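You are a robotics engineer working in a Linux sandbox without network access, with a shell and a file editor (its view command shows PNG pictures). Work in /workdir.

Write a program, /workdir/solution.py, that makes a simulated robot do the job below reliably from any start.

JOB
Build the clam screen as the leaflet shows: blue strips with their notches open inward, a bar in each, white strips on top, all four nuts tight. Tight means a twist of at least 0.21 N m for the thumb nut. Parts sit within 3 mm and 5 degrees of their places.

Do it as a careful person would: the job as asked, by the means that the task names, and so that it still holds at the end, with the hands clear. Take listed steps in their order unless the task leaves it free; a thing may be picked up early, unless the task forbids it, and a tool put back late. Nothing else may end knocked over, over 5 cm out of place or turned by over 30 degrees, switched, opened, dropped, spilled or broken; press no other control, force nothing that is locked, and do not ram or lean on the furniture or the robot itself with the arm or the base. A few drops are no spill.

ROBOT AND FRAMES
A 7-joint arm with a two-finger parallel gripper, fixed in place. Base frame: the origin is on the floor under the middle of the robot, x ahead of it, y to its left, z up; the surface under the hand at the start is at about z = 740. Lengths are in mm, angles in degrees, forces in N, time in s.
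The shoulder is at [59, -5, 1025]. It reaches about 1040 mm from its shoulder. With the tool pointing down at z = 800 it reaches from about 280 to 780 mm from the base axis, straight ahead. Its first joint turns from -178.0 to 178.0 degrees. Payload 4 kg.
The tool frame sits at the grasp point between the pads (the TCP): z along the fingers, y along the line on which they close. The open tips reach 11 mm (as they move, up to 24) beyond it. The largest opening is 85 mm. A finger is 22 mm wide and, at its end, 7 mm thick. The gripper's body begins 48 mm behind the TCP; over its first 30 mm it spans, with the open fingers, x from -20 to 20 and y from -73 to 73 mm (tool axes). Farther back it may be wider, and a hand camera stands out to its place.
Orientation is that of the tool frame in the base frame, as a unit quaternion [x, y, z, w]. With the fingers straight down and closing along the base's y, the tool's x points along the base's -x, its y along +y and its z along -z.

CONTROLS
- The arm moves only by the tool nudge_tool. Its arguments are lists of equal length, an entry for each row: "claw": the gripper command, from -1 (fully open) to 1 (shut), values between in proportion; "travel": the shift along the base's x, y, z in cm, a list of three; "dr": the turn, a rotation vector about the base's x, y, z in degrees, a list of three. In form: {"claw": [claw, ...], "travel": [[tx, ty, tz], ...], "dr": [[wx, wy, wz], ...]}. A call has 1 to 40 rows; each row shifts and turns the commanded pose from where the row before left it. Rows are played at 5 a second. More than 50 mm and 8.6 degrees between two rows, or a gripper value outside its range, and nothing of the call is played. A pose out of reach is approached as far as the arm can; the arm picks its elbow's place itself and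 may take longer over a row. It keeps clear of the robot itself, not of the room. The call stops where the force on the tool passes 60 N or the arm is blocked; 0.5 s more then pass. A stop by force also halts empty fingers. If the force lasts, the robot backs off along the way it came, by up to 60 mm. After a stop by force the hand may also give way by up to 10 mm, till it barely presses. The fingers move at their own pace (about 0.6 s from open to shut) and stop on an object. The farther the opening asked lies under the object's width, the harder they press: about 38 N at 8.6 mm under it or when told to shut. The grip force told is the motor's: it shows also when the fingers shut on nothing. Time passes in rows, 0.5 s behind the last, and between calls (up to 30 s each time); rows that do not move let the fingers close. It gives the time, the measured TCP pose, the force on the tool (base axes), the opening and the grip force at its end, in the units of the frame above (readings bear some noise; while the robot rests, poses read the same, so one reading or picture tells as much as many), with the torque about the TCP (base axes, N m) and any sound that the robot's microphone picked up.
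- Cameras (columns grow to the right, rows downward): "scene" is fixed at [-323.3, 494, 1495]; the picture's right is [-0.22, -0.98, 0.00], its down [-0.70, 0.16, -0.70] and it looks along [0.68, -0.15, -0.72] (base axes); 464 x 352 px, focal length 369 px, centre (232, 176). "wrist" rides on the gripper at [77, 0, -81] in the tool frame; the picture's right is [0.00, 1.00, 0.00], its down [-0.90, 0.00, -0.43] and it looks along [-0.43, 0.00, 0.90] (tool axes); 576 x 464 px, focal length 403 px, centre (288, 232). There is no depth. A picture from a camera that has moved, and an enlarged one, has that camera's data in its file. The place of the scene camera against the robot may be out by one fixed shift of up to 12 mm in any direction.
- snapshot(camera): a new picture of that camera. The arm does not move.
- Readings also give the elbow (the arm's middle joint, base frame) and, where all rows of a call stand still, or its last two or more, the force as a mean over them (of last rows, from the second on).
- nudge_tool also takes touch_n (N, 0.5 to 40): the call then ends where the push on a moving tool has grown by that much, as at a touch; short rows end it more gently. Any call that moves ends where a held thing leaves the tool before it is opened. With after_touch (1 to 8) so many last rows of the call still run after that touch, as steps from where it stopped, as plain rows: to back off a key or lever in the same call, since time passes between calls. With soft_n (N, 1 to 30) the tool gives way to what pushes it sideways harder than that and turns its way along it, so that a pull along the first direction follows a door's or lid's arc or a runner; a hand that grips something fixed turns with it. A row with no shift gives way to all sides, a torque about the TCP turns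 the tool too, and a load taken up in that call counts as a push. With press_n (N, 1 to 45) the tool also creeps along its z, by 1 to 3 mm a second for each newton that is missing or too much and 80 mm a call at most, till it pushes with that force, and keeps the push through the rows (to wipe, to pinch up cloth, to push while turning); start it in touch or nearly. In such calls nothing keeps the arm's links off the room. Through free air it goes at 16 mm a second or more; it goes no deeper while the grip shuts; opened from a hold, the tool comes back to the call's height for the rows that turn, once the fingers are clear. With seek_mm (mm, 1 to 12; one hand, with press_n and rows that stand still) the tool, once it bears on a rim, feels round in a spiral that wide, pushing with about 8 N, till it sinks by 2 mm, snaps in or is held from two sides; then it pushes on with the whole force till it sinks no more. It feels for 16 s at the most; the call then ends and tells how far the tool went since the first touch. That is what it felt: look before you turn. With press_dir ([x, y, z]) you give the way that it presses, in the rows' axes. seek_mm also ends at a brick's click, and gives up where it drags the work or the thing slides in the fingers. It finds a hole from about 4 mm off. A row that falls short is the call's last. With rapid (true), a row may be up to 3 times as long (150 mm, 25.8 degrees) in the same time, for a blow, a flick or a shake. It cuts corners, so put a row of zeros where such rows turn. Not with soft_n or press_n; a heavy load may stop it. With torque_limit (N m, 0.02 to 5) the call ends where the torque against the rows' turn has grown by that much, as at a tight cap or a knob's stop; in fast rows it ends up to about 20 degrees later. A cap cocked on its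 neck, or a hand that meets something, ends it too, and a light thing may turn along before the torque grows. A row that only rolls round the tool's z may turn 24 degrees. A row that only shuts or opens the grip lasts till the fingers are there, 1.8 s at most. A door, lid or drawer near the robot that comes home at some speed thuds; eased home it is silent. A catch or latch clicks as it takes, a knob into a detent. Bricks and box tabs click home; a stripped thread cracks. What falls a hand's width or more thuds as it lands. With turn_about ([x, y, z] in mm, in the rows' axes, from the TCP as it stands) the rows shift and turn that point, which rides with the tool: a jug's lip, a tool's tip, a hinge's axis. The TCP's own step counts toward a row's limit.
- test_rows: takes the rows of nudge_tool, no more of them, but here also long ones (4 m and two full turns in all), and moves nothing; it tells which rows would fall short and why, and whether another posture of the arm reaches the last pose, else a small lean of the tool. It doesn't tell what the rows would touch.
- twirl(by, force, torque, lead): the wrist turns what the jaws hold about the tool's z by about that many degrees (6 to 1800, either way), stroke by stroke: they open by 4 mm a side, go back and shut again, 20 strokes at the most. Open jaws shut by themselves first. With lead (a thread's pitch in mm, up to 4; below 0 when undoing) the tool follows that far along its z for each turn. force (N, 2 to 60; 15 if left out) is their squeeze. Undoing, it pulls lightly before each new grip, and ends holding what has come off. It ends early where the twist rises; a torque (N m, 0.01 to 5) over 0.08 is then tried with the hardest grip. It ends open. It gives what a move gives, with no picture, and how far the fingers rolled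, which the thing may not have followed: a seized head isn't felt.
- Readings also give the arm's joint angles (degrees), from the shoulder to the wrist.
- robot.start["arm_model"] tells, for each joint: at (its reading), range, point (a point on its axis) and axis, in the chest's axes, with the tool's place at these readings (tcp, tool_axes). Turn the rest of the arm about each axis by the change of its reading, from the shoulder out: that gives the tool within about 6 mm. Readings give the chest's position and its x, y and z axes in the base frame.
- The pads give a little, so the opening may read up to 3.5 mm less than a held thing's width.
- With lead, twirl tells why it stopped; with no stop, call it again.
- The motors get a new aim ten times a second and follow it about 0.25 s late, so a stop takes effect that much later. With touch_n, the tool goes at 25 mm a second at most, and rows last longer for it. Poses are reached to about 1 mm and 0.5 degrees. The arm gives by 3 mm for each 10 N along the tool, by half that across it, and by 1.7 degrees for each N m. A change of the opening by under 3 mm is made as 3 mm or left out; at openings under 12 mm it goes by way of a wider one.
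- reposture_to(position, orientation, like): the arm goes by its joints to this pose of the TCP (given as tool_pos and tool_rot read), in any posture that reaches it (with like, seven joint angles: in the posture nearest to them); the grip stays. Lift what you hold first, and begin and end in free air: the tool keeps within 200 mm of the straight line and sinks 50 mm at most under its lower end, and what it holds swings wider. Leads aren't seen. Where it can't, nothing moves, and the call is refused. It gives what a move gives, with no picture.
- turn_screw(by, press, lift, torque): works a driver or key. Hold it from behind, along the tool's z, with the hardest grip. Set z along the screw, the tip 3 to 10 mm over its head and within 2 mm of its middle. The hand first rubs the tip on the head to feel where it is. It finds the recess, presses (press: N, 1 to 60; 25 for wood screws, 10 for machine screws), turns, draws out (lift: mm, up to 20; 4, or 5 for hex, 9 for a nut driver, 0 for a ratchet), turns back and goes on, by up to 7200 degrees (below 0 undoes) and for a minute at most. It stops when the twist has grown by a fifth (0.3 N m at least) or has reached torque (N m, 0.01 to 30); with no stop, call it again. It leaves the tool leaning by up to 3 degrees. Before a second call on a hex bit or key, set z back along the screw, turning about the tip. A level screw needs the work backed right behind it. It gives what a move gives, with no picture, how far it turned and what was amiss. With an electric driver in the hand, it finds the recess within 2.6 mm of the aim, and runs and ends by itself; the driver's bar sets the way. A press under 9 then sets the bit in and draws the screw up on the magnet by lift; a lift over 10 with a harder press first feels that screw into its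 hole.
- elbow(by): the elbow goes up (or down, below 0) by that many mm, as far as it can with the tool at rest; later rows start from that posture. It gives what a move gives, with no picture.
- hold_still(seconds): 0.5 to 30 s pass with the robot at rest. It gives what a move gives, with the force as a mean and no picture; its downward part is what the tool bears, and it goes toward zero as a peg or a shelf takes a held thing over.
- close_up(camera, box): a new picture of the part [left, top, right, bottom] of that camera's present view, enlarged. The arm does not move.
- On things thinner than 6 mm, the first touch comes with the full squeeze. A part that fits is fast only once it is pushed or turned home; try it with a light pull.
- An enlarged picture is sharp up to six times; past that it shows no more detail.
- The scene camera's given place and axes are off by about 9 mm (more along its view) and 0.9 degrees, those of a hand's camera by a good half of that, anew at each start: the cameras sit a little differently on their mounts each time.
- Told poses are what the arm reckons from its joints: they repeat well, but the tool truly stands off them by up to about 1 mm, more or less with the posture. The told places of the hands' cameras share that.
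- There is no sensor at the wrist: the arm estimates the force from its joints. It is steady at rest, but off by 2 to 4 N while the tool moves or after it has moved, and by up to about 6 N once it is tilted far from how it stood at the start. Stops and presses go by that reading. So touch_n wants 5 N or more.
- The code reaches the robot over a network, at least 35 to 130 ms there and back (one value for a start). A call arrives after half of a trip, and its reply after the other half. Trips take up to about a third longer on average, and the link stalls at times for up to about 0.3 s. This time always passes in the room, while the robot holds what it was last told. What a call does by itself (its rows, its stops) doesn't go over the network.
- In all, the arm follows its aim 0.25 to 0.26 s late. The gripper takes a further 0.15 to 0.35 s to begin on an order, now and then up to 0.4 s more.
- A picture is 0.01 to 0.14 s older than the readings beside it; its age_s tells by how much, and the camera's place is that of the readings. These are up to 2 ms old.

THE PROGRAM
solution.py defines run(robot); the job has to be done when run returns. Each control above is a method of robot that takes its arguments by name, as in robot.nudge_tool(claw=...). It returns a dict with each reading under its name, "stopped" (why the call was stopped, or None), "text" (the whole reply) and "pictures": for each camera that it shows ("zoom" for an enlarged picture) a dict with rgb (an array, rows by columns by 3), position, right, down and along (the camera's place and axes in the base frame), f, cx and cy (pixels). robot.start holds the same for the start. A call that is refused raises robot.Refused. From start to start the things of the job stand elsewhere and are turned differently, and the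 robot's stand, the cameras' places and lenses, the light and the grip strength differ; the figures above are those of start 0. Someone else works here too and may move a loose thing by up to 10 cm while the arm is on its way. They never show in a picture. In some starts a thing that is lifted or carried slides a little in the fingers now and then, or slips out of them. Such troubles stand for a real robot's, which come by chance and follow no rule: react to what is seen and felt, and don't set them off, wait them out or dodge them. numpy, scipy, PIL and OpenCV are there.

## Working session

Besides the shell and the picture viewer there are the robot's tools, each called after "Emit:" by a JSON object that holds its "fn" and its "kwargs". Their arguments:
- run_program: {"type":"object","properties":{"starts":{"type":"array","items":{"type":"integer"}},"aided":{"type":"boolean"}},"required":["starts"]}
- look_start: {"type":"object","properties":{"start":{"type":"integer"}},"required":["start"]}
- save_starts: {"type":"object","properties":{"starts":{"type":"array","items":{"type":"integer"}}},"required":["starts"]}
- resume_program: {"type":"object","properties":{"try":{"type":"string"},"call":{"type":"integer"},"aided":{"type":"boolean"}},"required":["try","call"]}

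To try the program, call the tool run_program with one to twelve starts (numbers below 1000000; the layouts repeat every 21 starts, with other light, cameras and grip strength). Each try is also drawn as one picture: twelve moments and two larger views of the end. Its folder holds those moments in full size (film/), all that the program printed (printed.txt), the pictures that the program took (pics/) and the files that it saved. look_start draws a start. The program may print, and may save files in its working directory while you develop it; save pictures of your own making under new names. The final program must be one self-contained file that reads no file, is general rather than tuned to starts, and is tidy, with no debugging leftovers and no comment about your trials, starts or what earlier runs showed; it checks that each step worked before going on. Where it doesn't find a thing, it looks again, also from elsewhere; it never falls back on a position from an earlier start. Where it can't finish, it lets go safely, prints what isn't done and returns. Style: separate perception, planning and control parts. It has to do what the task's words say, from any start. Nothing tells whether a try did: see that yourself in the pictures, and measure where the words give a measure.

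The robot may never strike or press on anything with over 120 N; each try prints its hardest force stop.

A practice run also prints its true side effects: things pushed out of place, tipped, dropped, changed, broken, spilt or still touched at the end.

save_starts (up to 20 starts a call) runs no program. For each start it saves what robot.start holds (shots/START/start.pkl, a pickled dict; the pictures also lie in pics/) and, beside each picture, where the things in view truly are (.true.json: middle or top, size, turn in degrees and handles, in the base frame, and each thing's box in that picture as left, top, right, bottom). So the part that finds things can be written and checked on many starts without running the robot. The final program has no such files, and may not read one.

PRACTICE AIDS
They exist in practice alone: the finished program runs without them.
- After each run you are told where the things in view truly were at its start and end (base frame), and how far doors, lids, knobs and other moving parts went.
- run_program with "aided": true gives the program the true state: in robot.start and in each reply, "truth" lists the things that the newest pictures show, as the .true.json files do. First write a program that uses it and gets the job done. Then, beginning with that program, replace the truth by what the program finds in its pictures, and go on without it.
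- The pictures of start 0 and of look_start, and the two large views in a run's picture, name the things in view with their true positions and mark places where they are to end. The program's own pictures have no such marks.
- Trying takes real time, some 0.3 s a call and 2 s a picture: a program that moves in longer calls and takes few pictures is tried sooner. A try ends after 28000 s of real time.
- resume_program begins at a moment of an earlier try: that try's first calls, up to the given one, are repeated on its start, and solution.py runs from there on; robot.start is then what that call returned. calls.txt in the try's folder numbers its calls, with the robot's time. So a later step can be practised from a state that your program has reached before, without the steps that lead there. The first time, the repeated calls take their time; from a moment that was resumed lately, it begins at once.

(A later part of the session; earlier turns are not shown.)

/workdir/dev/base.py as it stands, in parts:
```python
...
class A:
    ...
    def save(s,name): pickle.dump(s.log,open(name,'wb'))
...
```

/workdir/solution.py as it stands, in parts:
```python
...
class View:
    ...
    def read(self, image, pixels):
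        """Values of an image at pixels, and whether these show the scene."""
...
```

View /tmp/b.png

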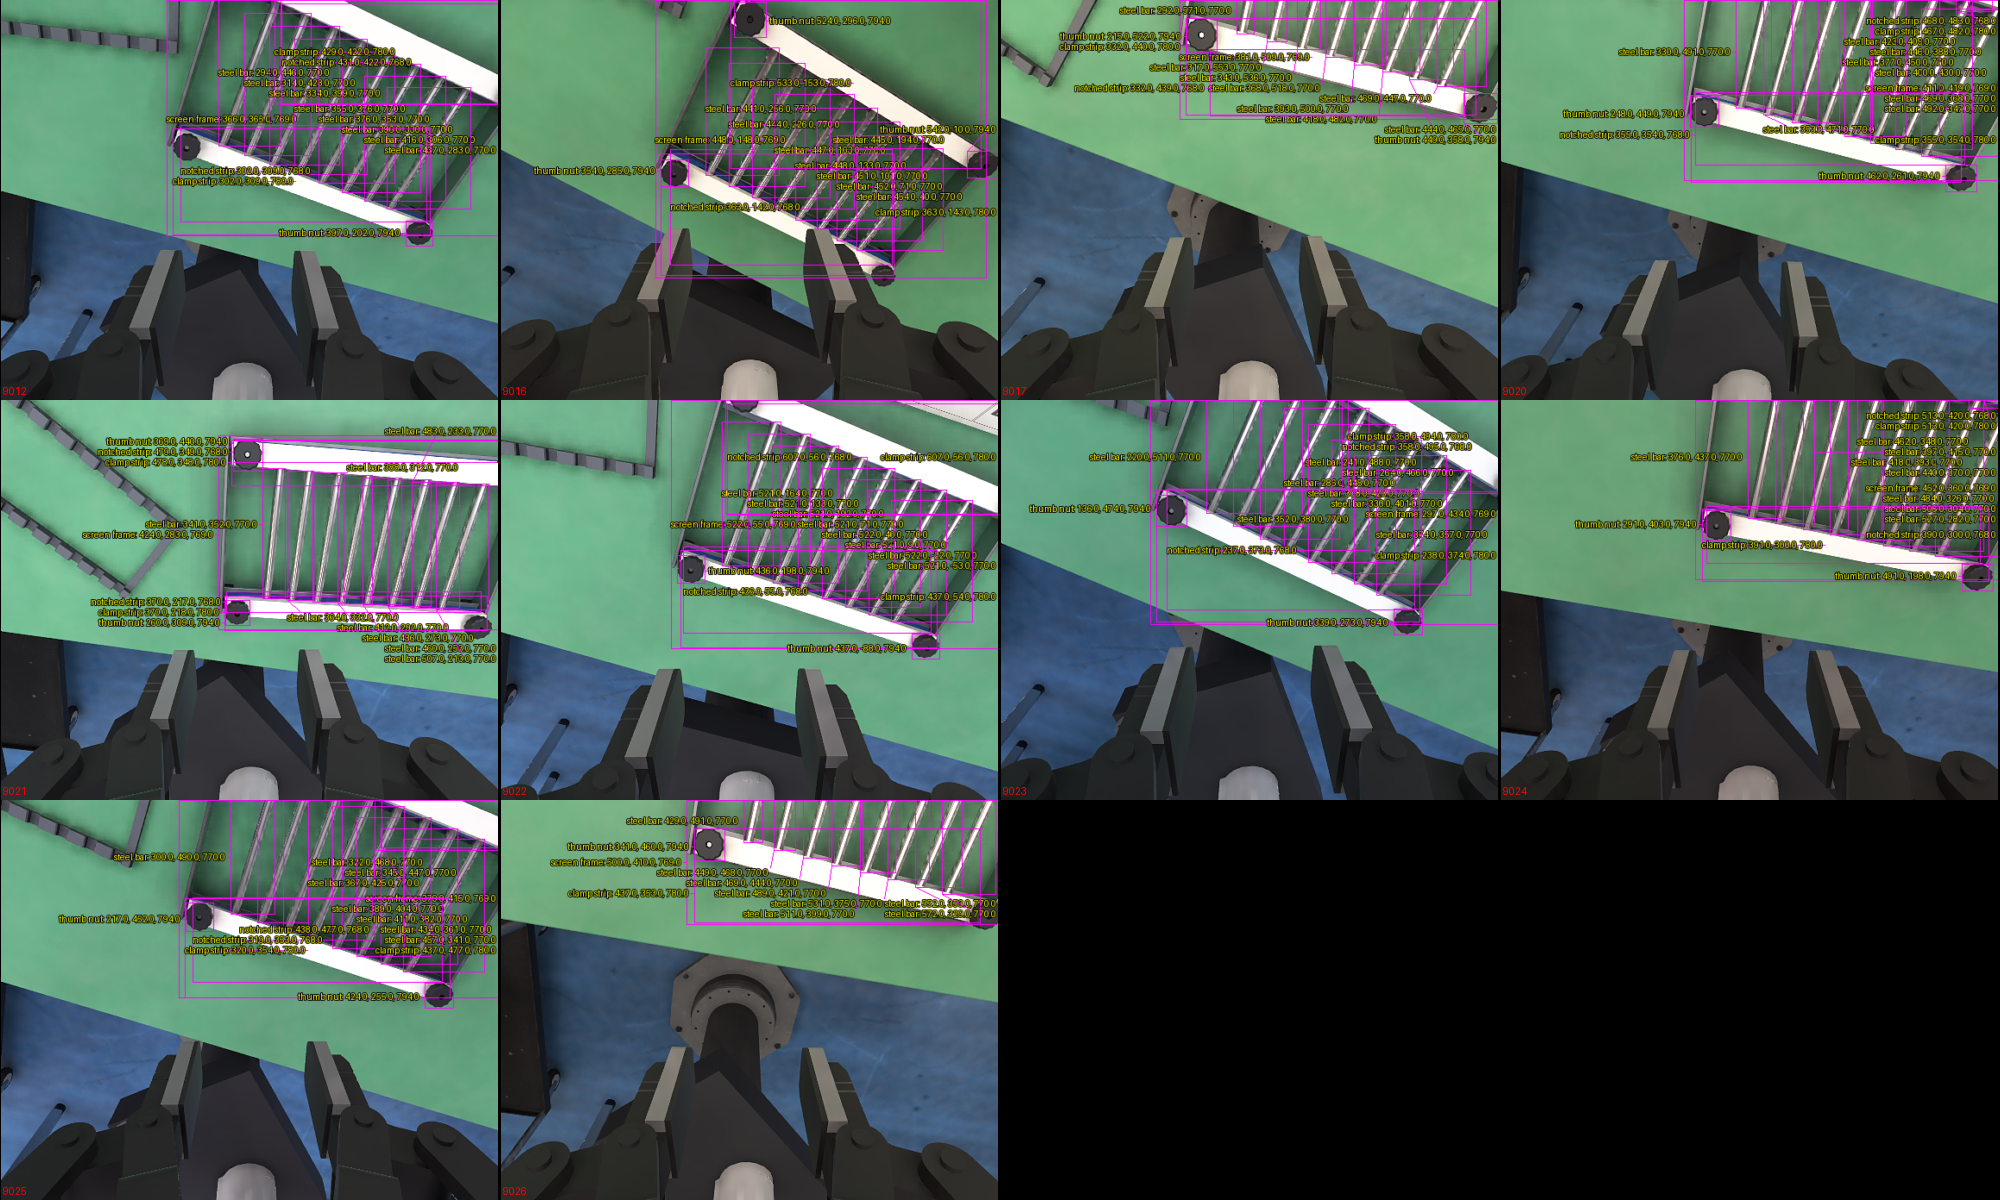

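```bash
cd /workdir && cmp solution.py dev/keep/final_059.py && echo same && wc -l solution.py && python -c "import ast;ast.parse(open('solution.py').read());print('parses')" && grep -n "open(\|imwrite\|\.save(\|truth\|pickle\|np.load" solution.py; ls runs | tail -12; for s in 9020 9023 9025; do echo == $s; ls runs/059_start$s; ls runs/059_start$s/pics | grep png | tail -8; tail -12 runs/059_start$s/printed.txt; done
```

```text
same
2291 solution.py
parses
058_start8011
058_start8114
059_start9012
059_start9016
059_start9017
059_start9020
059_start9021
059_start9022
059_start9023
059_start9024
059_start9025
059_start9026
== 9020
calls.txt
film
film.png
pics
printed.txt
solution.py
424_wrist.png
427_wrist.png
433_wrist.png
443_wrist.png
454_wrist.png
457_wrist.png
463_wrist.png
469_wrist.png
== 9023
calls.txt
film
film.png
pics
printed.txt
solution.py
422_wrist.png
425_wrist.png
431_wrist.png
441_wrist.png
457_wrist.png
461_wrist.png
467_wrist.png
473_wrist.png
== 9025
calls.txt
film
film.png
pics
printed.txt
solution.py
439_wrist.png
442_wrist.png
448_wrist.png
454_wrist.png
466_wrist.png
470_wrist.png
476_wrist.png
482_wrist.png
```

```bash
cd /workdir && for s in 9020 9023 9025; do echo == $s; ls runs/059_start$s/film; grep -n "twirl" runs/059_start$s/calls.txt | cut -c1-220; tail -5 runs/059_start$s/calls.txt | cut -c1-200; done; python - <<'E'
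import glob
from PIL import Image, ImageDraw
rows=[]
W,H=384,309
im=Image.new('RGB',(W*5,H*3))
for r,s in enumerate((9020,9023,9025)):
    fs=sorted(glob.glob(f'runs/059_start{s}/pics/*_wrist.png'))[-5:]
    for c,f in enumerate(fs):
        t=Image.open(f).convert('RGB').resize((W,H))
        ImageDraw.Draw(t).text((4,4),f'{s} {f.split("/")[-1]}',fill=(255,0,0))
        im.paste(t,(c*W,r*H))
im.save('/tmp/last_three.png')
E
```

```text
== 9020
00_0s.png
01_34s.png
02_61s.png
03_131s.png
04_167s.png
05_237s.png
06_297s.png
07_414s.png
08_516s.png
09_930s.png
10_1144s.png
11_1358s.png
348:348 599.5 s twirl
349:349 671.7 s twirl
350:350 713.9 s twirl
372:372 804.5 s twirl
373:373 864.5 s twirl
374:374 929.7 s twirl
399:399 1022.6 s twirl
400:400 1082.3 s twirl
401:401 1144.2 s twirl
426:426 1238.4 s twirl
427:427 1298.2 s twirl
428:428 1353.1 s twirl
426 1238.4 s twirl
427 1298.2 s twirl
428 1353.1 s twirl
429 1353.2 s test_rows
430 1358.1 s nudge_tool
== 9023
00_0s.png
01_24s.png
02_69s.png
03_125s.png
04_185s.png
05_232s.png
06_320s.png
07_402s.png
08_600s.png
09_887s.png
10_1258s.png
11_1383s.png
345:345 599.6 s twirl
346:346 673.1 s twirl
347:347 722.8 s twirl
371:371 815.3 s twirl
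372:372 887.5 s twirl
373:373 936.5 s twirl
402:402 1038.1 s twirl
403:403 1110.3 s twirl
404:404 1151.3 s twirl
431:431 1257.5 s twirl
432:432 1317.5 s twirl
433:433 1380.0 s twirl
431 1257.5 s twirl
432 1317.5 s twirl
433 1380.0 s twirl
434 1380.1 s test_rows
435 1382.6 s nudge_tool
== 9025
00_0s.png
01_33s.png
02_74s.png
03_122s.png
04_178s.png
05_247s.png
06_343s.png
07_480s.png
08_781s.png
09_1001s.png
10_1228s.png
11_1439s.png
357:357 659.6 s twirl
358:358 732.1 s twirl
359:359 780.5 s twirl
384:384 877.2 s twirl
385:385 949.8 s twirl
386:386 997.3 s twirl
407:407 1089.3 s twirl
408:408 1161.9 s twirl
409:409 1209.2 s twirl
434:434 1314.8 s twirl
435:435 1386.9 s twirl
436:436 1436.2 s twirl
434 1314.8 s twirl
435 1386.9 s twirl
436 1436.2 s twirl
437 1436.5 s test_rows
438 1439.1 s nudge_tool
```

View /tmp/last_three.png

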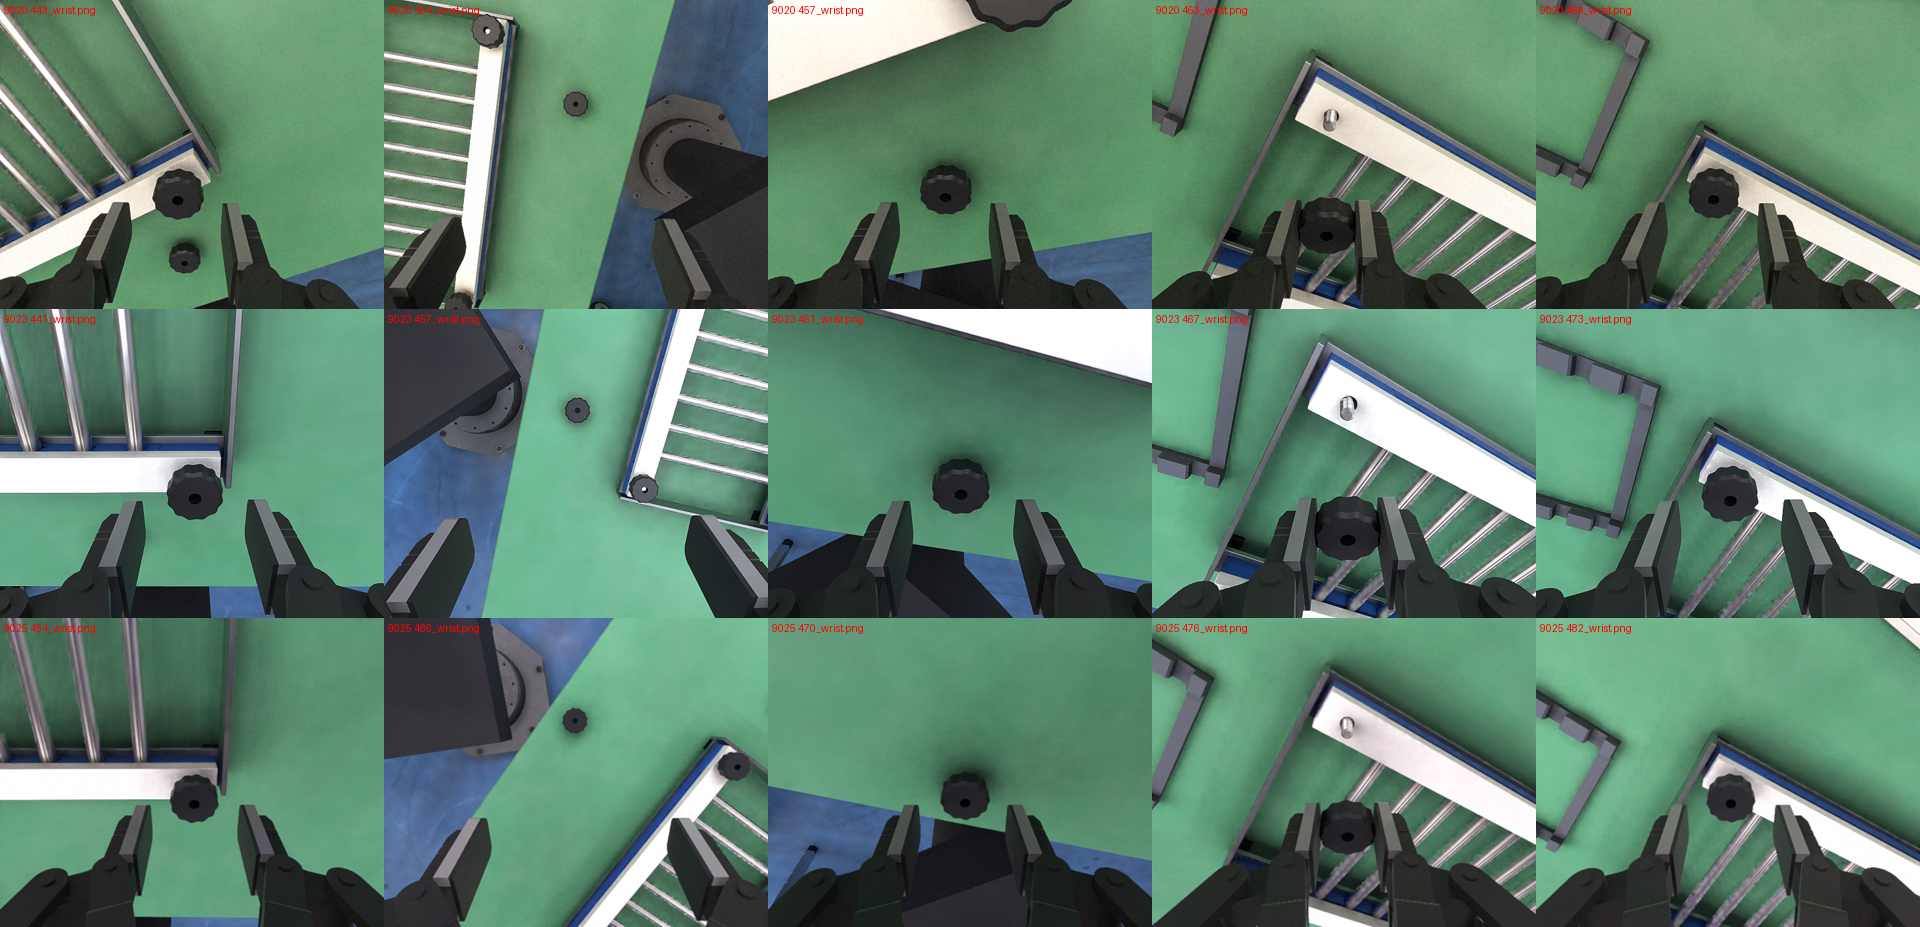

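```bash
cd /workdir && grep -n "twirl\|print(" solution.py; n=$(grep -n "def .*tighten\|def screw\|def run_down" solution.py | head -1 | cut -d: -f1); echo $n; sed -n "$((n-2)),$((n+60))p" solution.py; tail -45 solution.py; wc -c runs/059_start*/printed.txt
```

```text
1703:    def twirl(self, torque):
1705:        reply = self._read(self.robot.twirl(by=1800, lead=THREAD, torque=torque))
1752:                print(f"Trying again with {len(self.todo)} parts to go: {trouble}.")
2268:            turn, tight = self.arm.twirl(NUT_TORQUE if gone < way + 0.6 else NUT_TORQUE_LEAST)
2287:        print(f"Not finished: {trouble}. Still to fit: {missing}.")
2291:        print(f"Could not withdraw the hand: {trouble}.")
2242
        return self.arm.pose.p[2] - tool.p[2]

    def tighten(self, seat):
        nut = seat.within(self.scene.frame)
        nut = nut.at(Pose.level(*nut.pose.p, self.arm.pose.heading))
        grip = self.planner.tool_on(nut, 0, 0, 44)
        self.travel((nut.pose @ grip).at_height(TRANSIT), 44)
        try:
            tool = Gauge(self.eye.look()).part(nut, held=False) @ grip
        except Trouble:
            raise self.missing(seat) from None
        self.arm.settle(tool.moved(16 * UP))
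        self.arm.lower_to(tool.p[2])
        if self.arm.pose.p[2] > tool.p[2] + 3:
            raise Trouble("the fingers met something beside the nut")
        way = seat.pose.p[2] - SEAT["nut"]
        if self.screw_down(way) < way - 1.5:
            top = np.r_[tool.p[:2], TABLE + SEAT["nut"] + SIZE["nut"][2]]
            if self.touch_top(top, self.arm.pose.heading) > 3.3:
                raise Trouble("the nut has stuck before reaching the strip")

    def screw_down(self, way):
        """Turns the nut till it is tight; returns how far along the thread the fingers have turned.

        Beyond the nut's whole way they can only be slipping, and the lesser torque will do.
        """
        gone = 0.0
        for _ in range(6):
            turn, tight = self.arm.twirl(NUT_TORQUE if gone < way + 0.6 else NUT_TORQUE_LEAST)
            gone += turn / 360 * THREAD
            if tight:
                return gone
        raise Trouble("the nut doesn't get tight")

    def withdraw(self):
        """Puts down what is still held, and takes the hand up and clear of the work."""
        if self.held:
            self.set_down(self.scene.frame)
        self.travel(self.reach.pose((self.reach.azimuth(self.arm.pose.p), 470, TABLE + 330, 0, 0, 0)))


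def run(robot):
    builder = Builder(robot)
    try:
        builder.build()
    except (Trouble, DeadEnd, robot.Refused) as trouble:
        missing = ", ".join(seat.kind for seat in builder.todo)
        print(f"Not finished: {trouble}. Still to fit: {missing}.")
    try:
        builder.retry(builder.withdraw, 3)
    except (Trouble, robot.Refused) as trouble:
        print(f"Could not withdraw the hand: {trouble}.")
        try:
            tool = Gauge(self.eye.look()).part(nut, held=False) @ grip
        except Trouble:
            raise self.missing(seat) from None
        self.arm.settle(tool.moved(16 * UP))
        self.arm.lower_to(tool.p[2])
        if self.arm.pose.p[2] > tool.p[2] + 3:
            raise Trouble("the fingers met something beside the nut")
        way = seat.pose.p[2] - SEAT["nut"]
        if self.screw_down(way) < way - 1.5:
            top = np.r_[tool.p[:2], TABLE + SEAT["nut"] + SIZE["nut"][2]]
            if self.touch_top(top, self.arm.pose.heading) > 3.3:
                raise Trouble("the nut has stuck before reaching the strip")

    def screw_down(self, way):
        """Turns the nut till it is tight; returns how far along the thread the fingers have turned.

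        Beyond the nut's whole way they can only be slipping, and the lesser torque will do.
        """
        gone = 0.0
        for _ in range(6):
            turn, tight = self.arm.twirl(NUT_TORQUE if gone < way + 0.6 else NUT_TORQUE_LEAST)
            gone += turn / 360 * THREAD
            if tight:
                return gone
        raise Trouble("the nut doesn't get tight")

    def withdraw(self):
        """Puts down what is still held, and takes the hand up and clear of the work."""
        if self.held:
            self.set_down(self.scene.frame)
        self.travel(self.reach.pose((self.reach.azimuth(self.arm.pose.p), 470, TABLE + 330, 0, 0, 0)))


def run(robot):
    builder = Builder(robot)
    try:
        builder.build()
    except (Trouble, DeadEnd, robot.Refused) as trouble:
        missing = ", ".join(seat.kind for seat in builder.todo)
        print(f"Not finished: {trouble}. Still to fit: {missing}.")
    try:
        builder.retry(builder.withdraw, 3)
    except (Trouble, robot.Refused) as trouble:
        print(f"Could not withdraw the hand: {trouble}.")
 60 runs/059_start9012/printed.txt
  0 runs/059_start9016/printed.txt
 71 runs/059_start9017/printed.txt
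  0 runs/059_start9020/printed.txt
281 runs/059_start9021/printed.txt
  0 runs/059_start9022/printed.txt
  0 runs/059_start9023/printed.txt
217 runs/059_start9024/printed.txt
  0 runs/059_start9025/printed.txt
 60 runs/059_start9026/printed.txt
689 total
```

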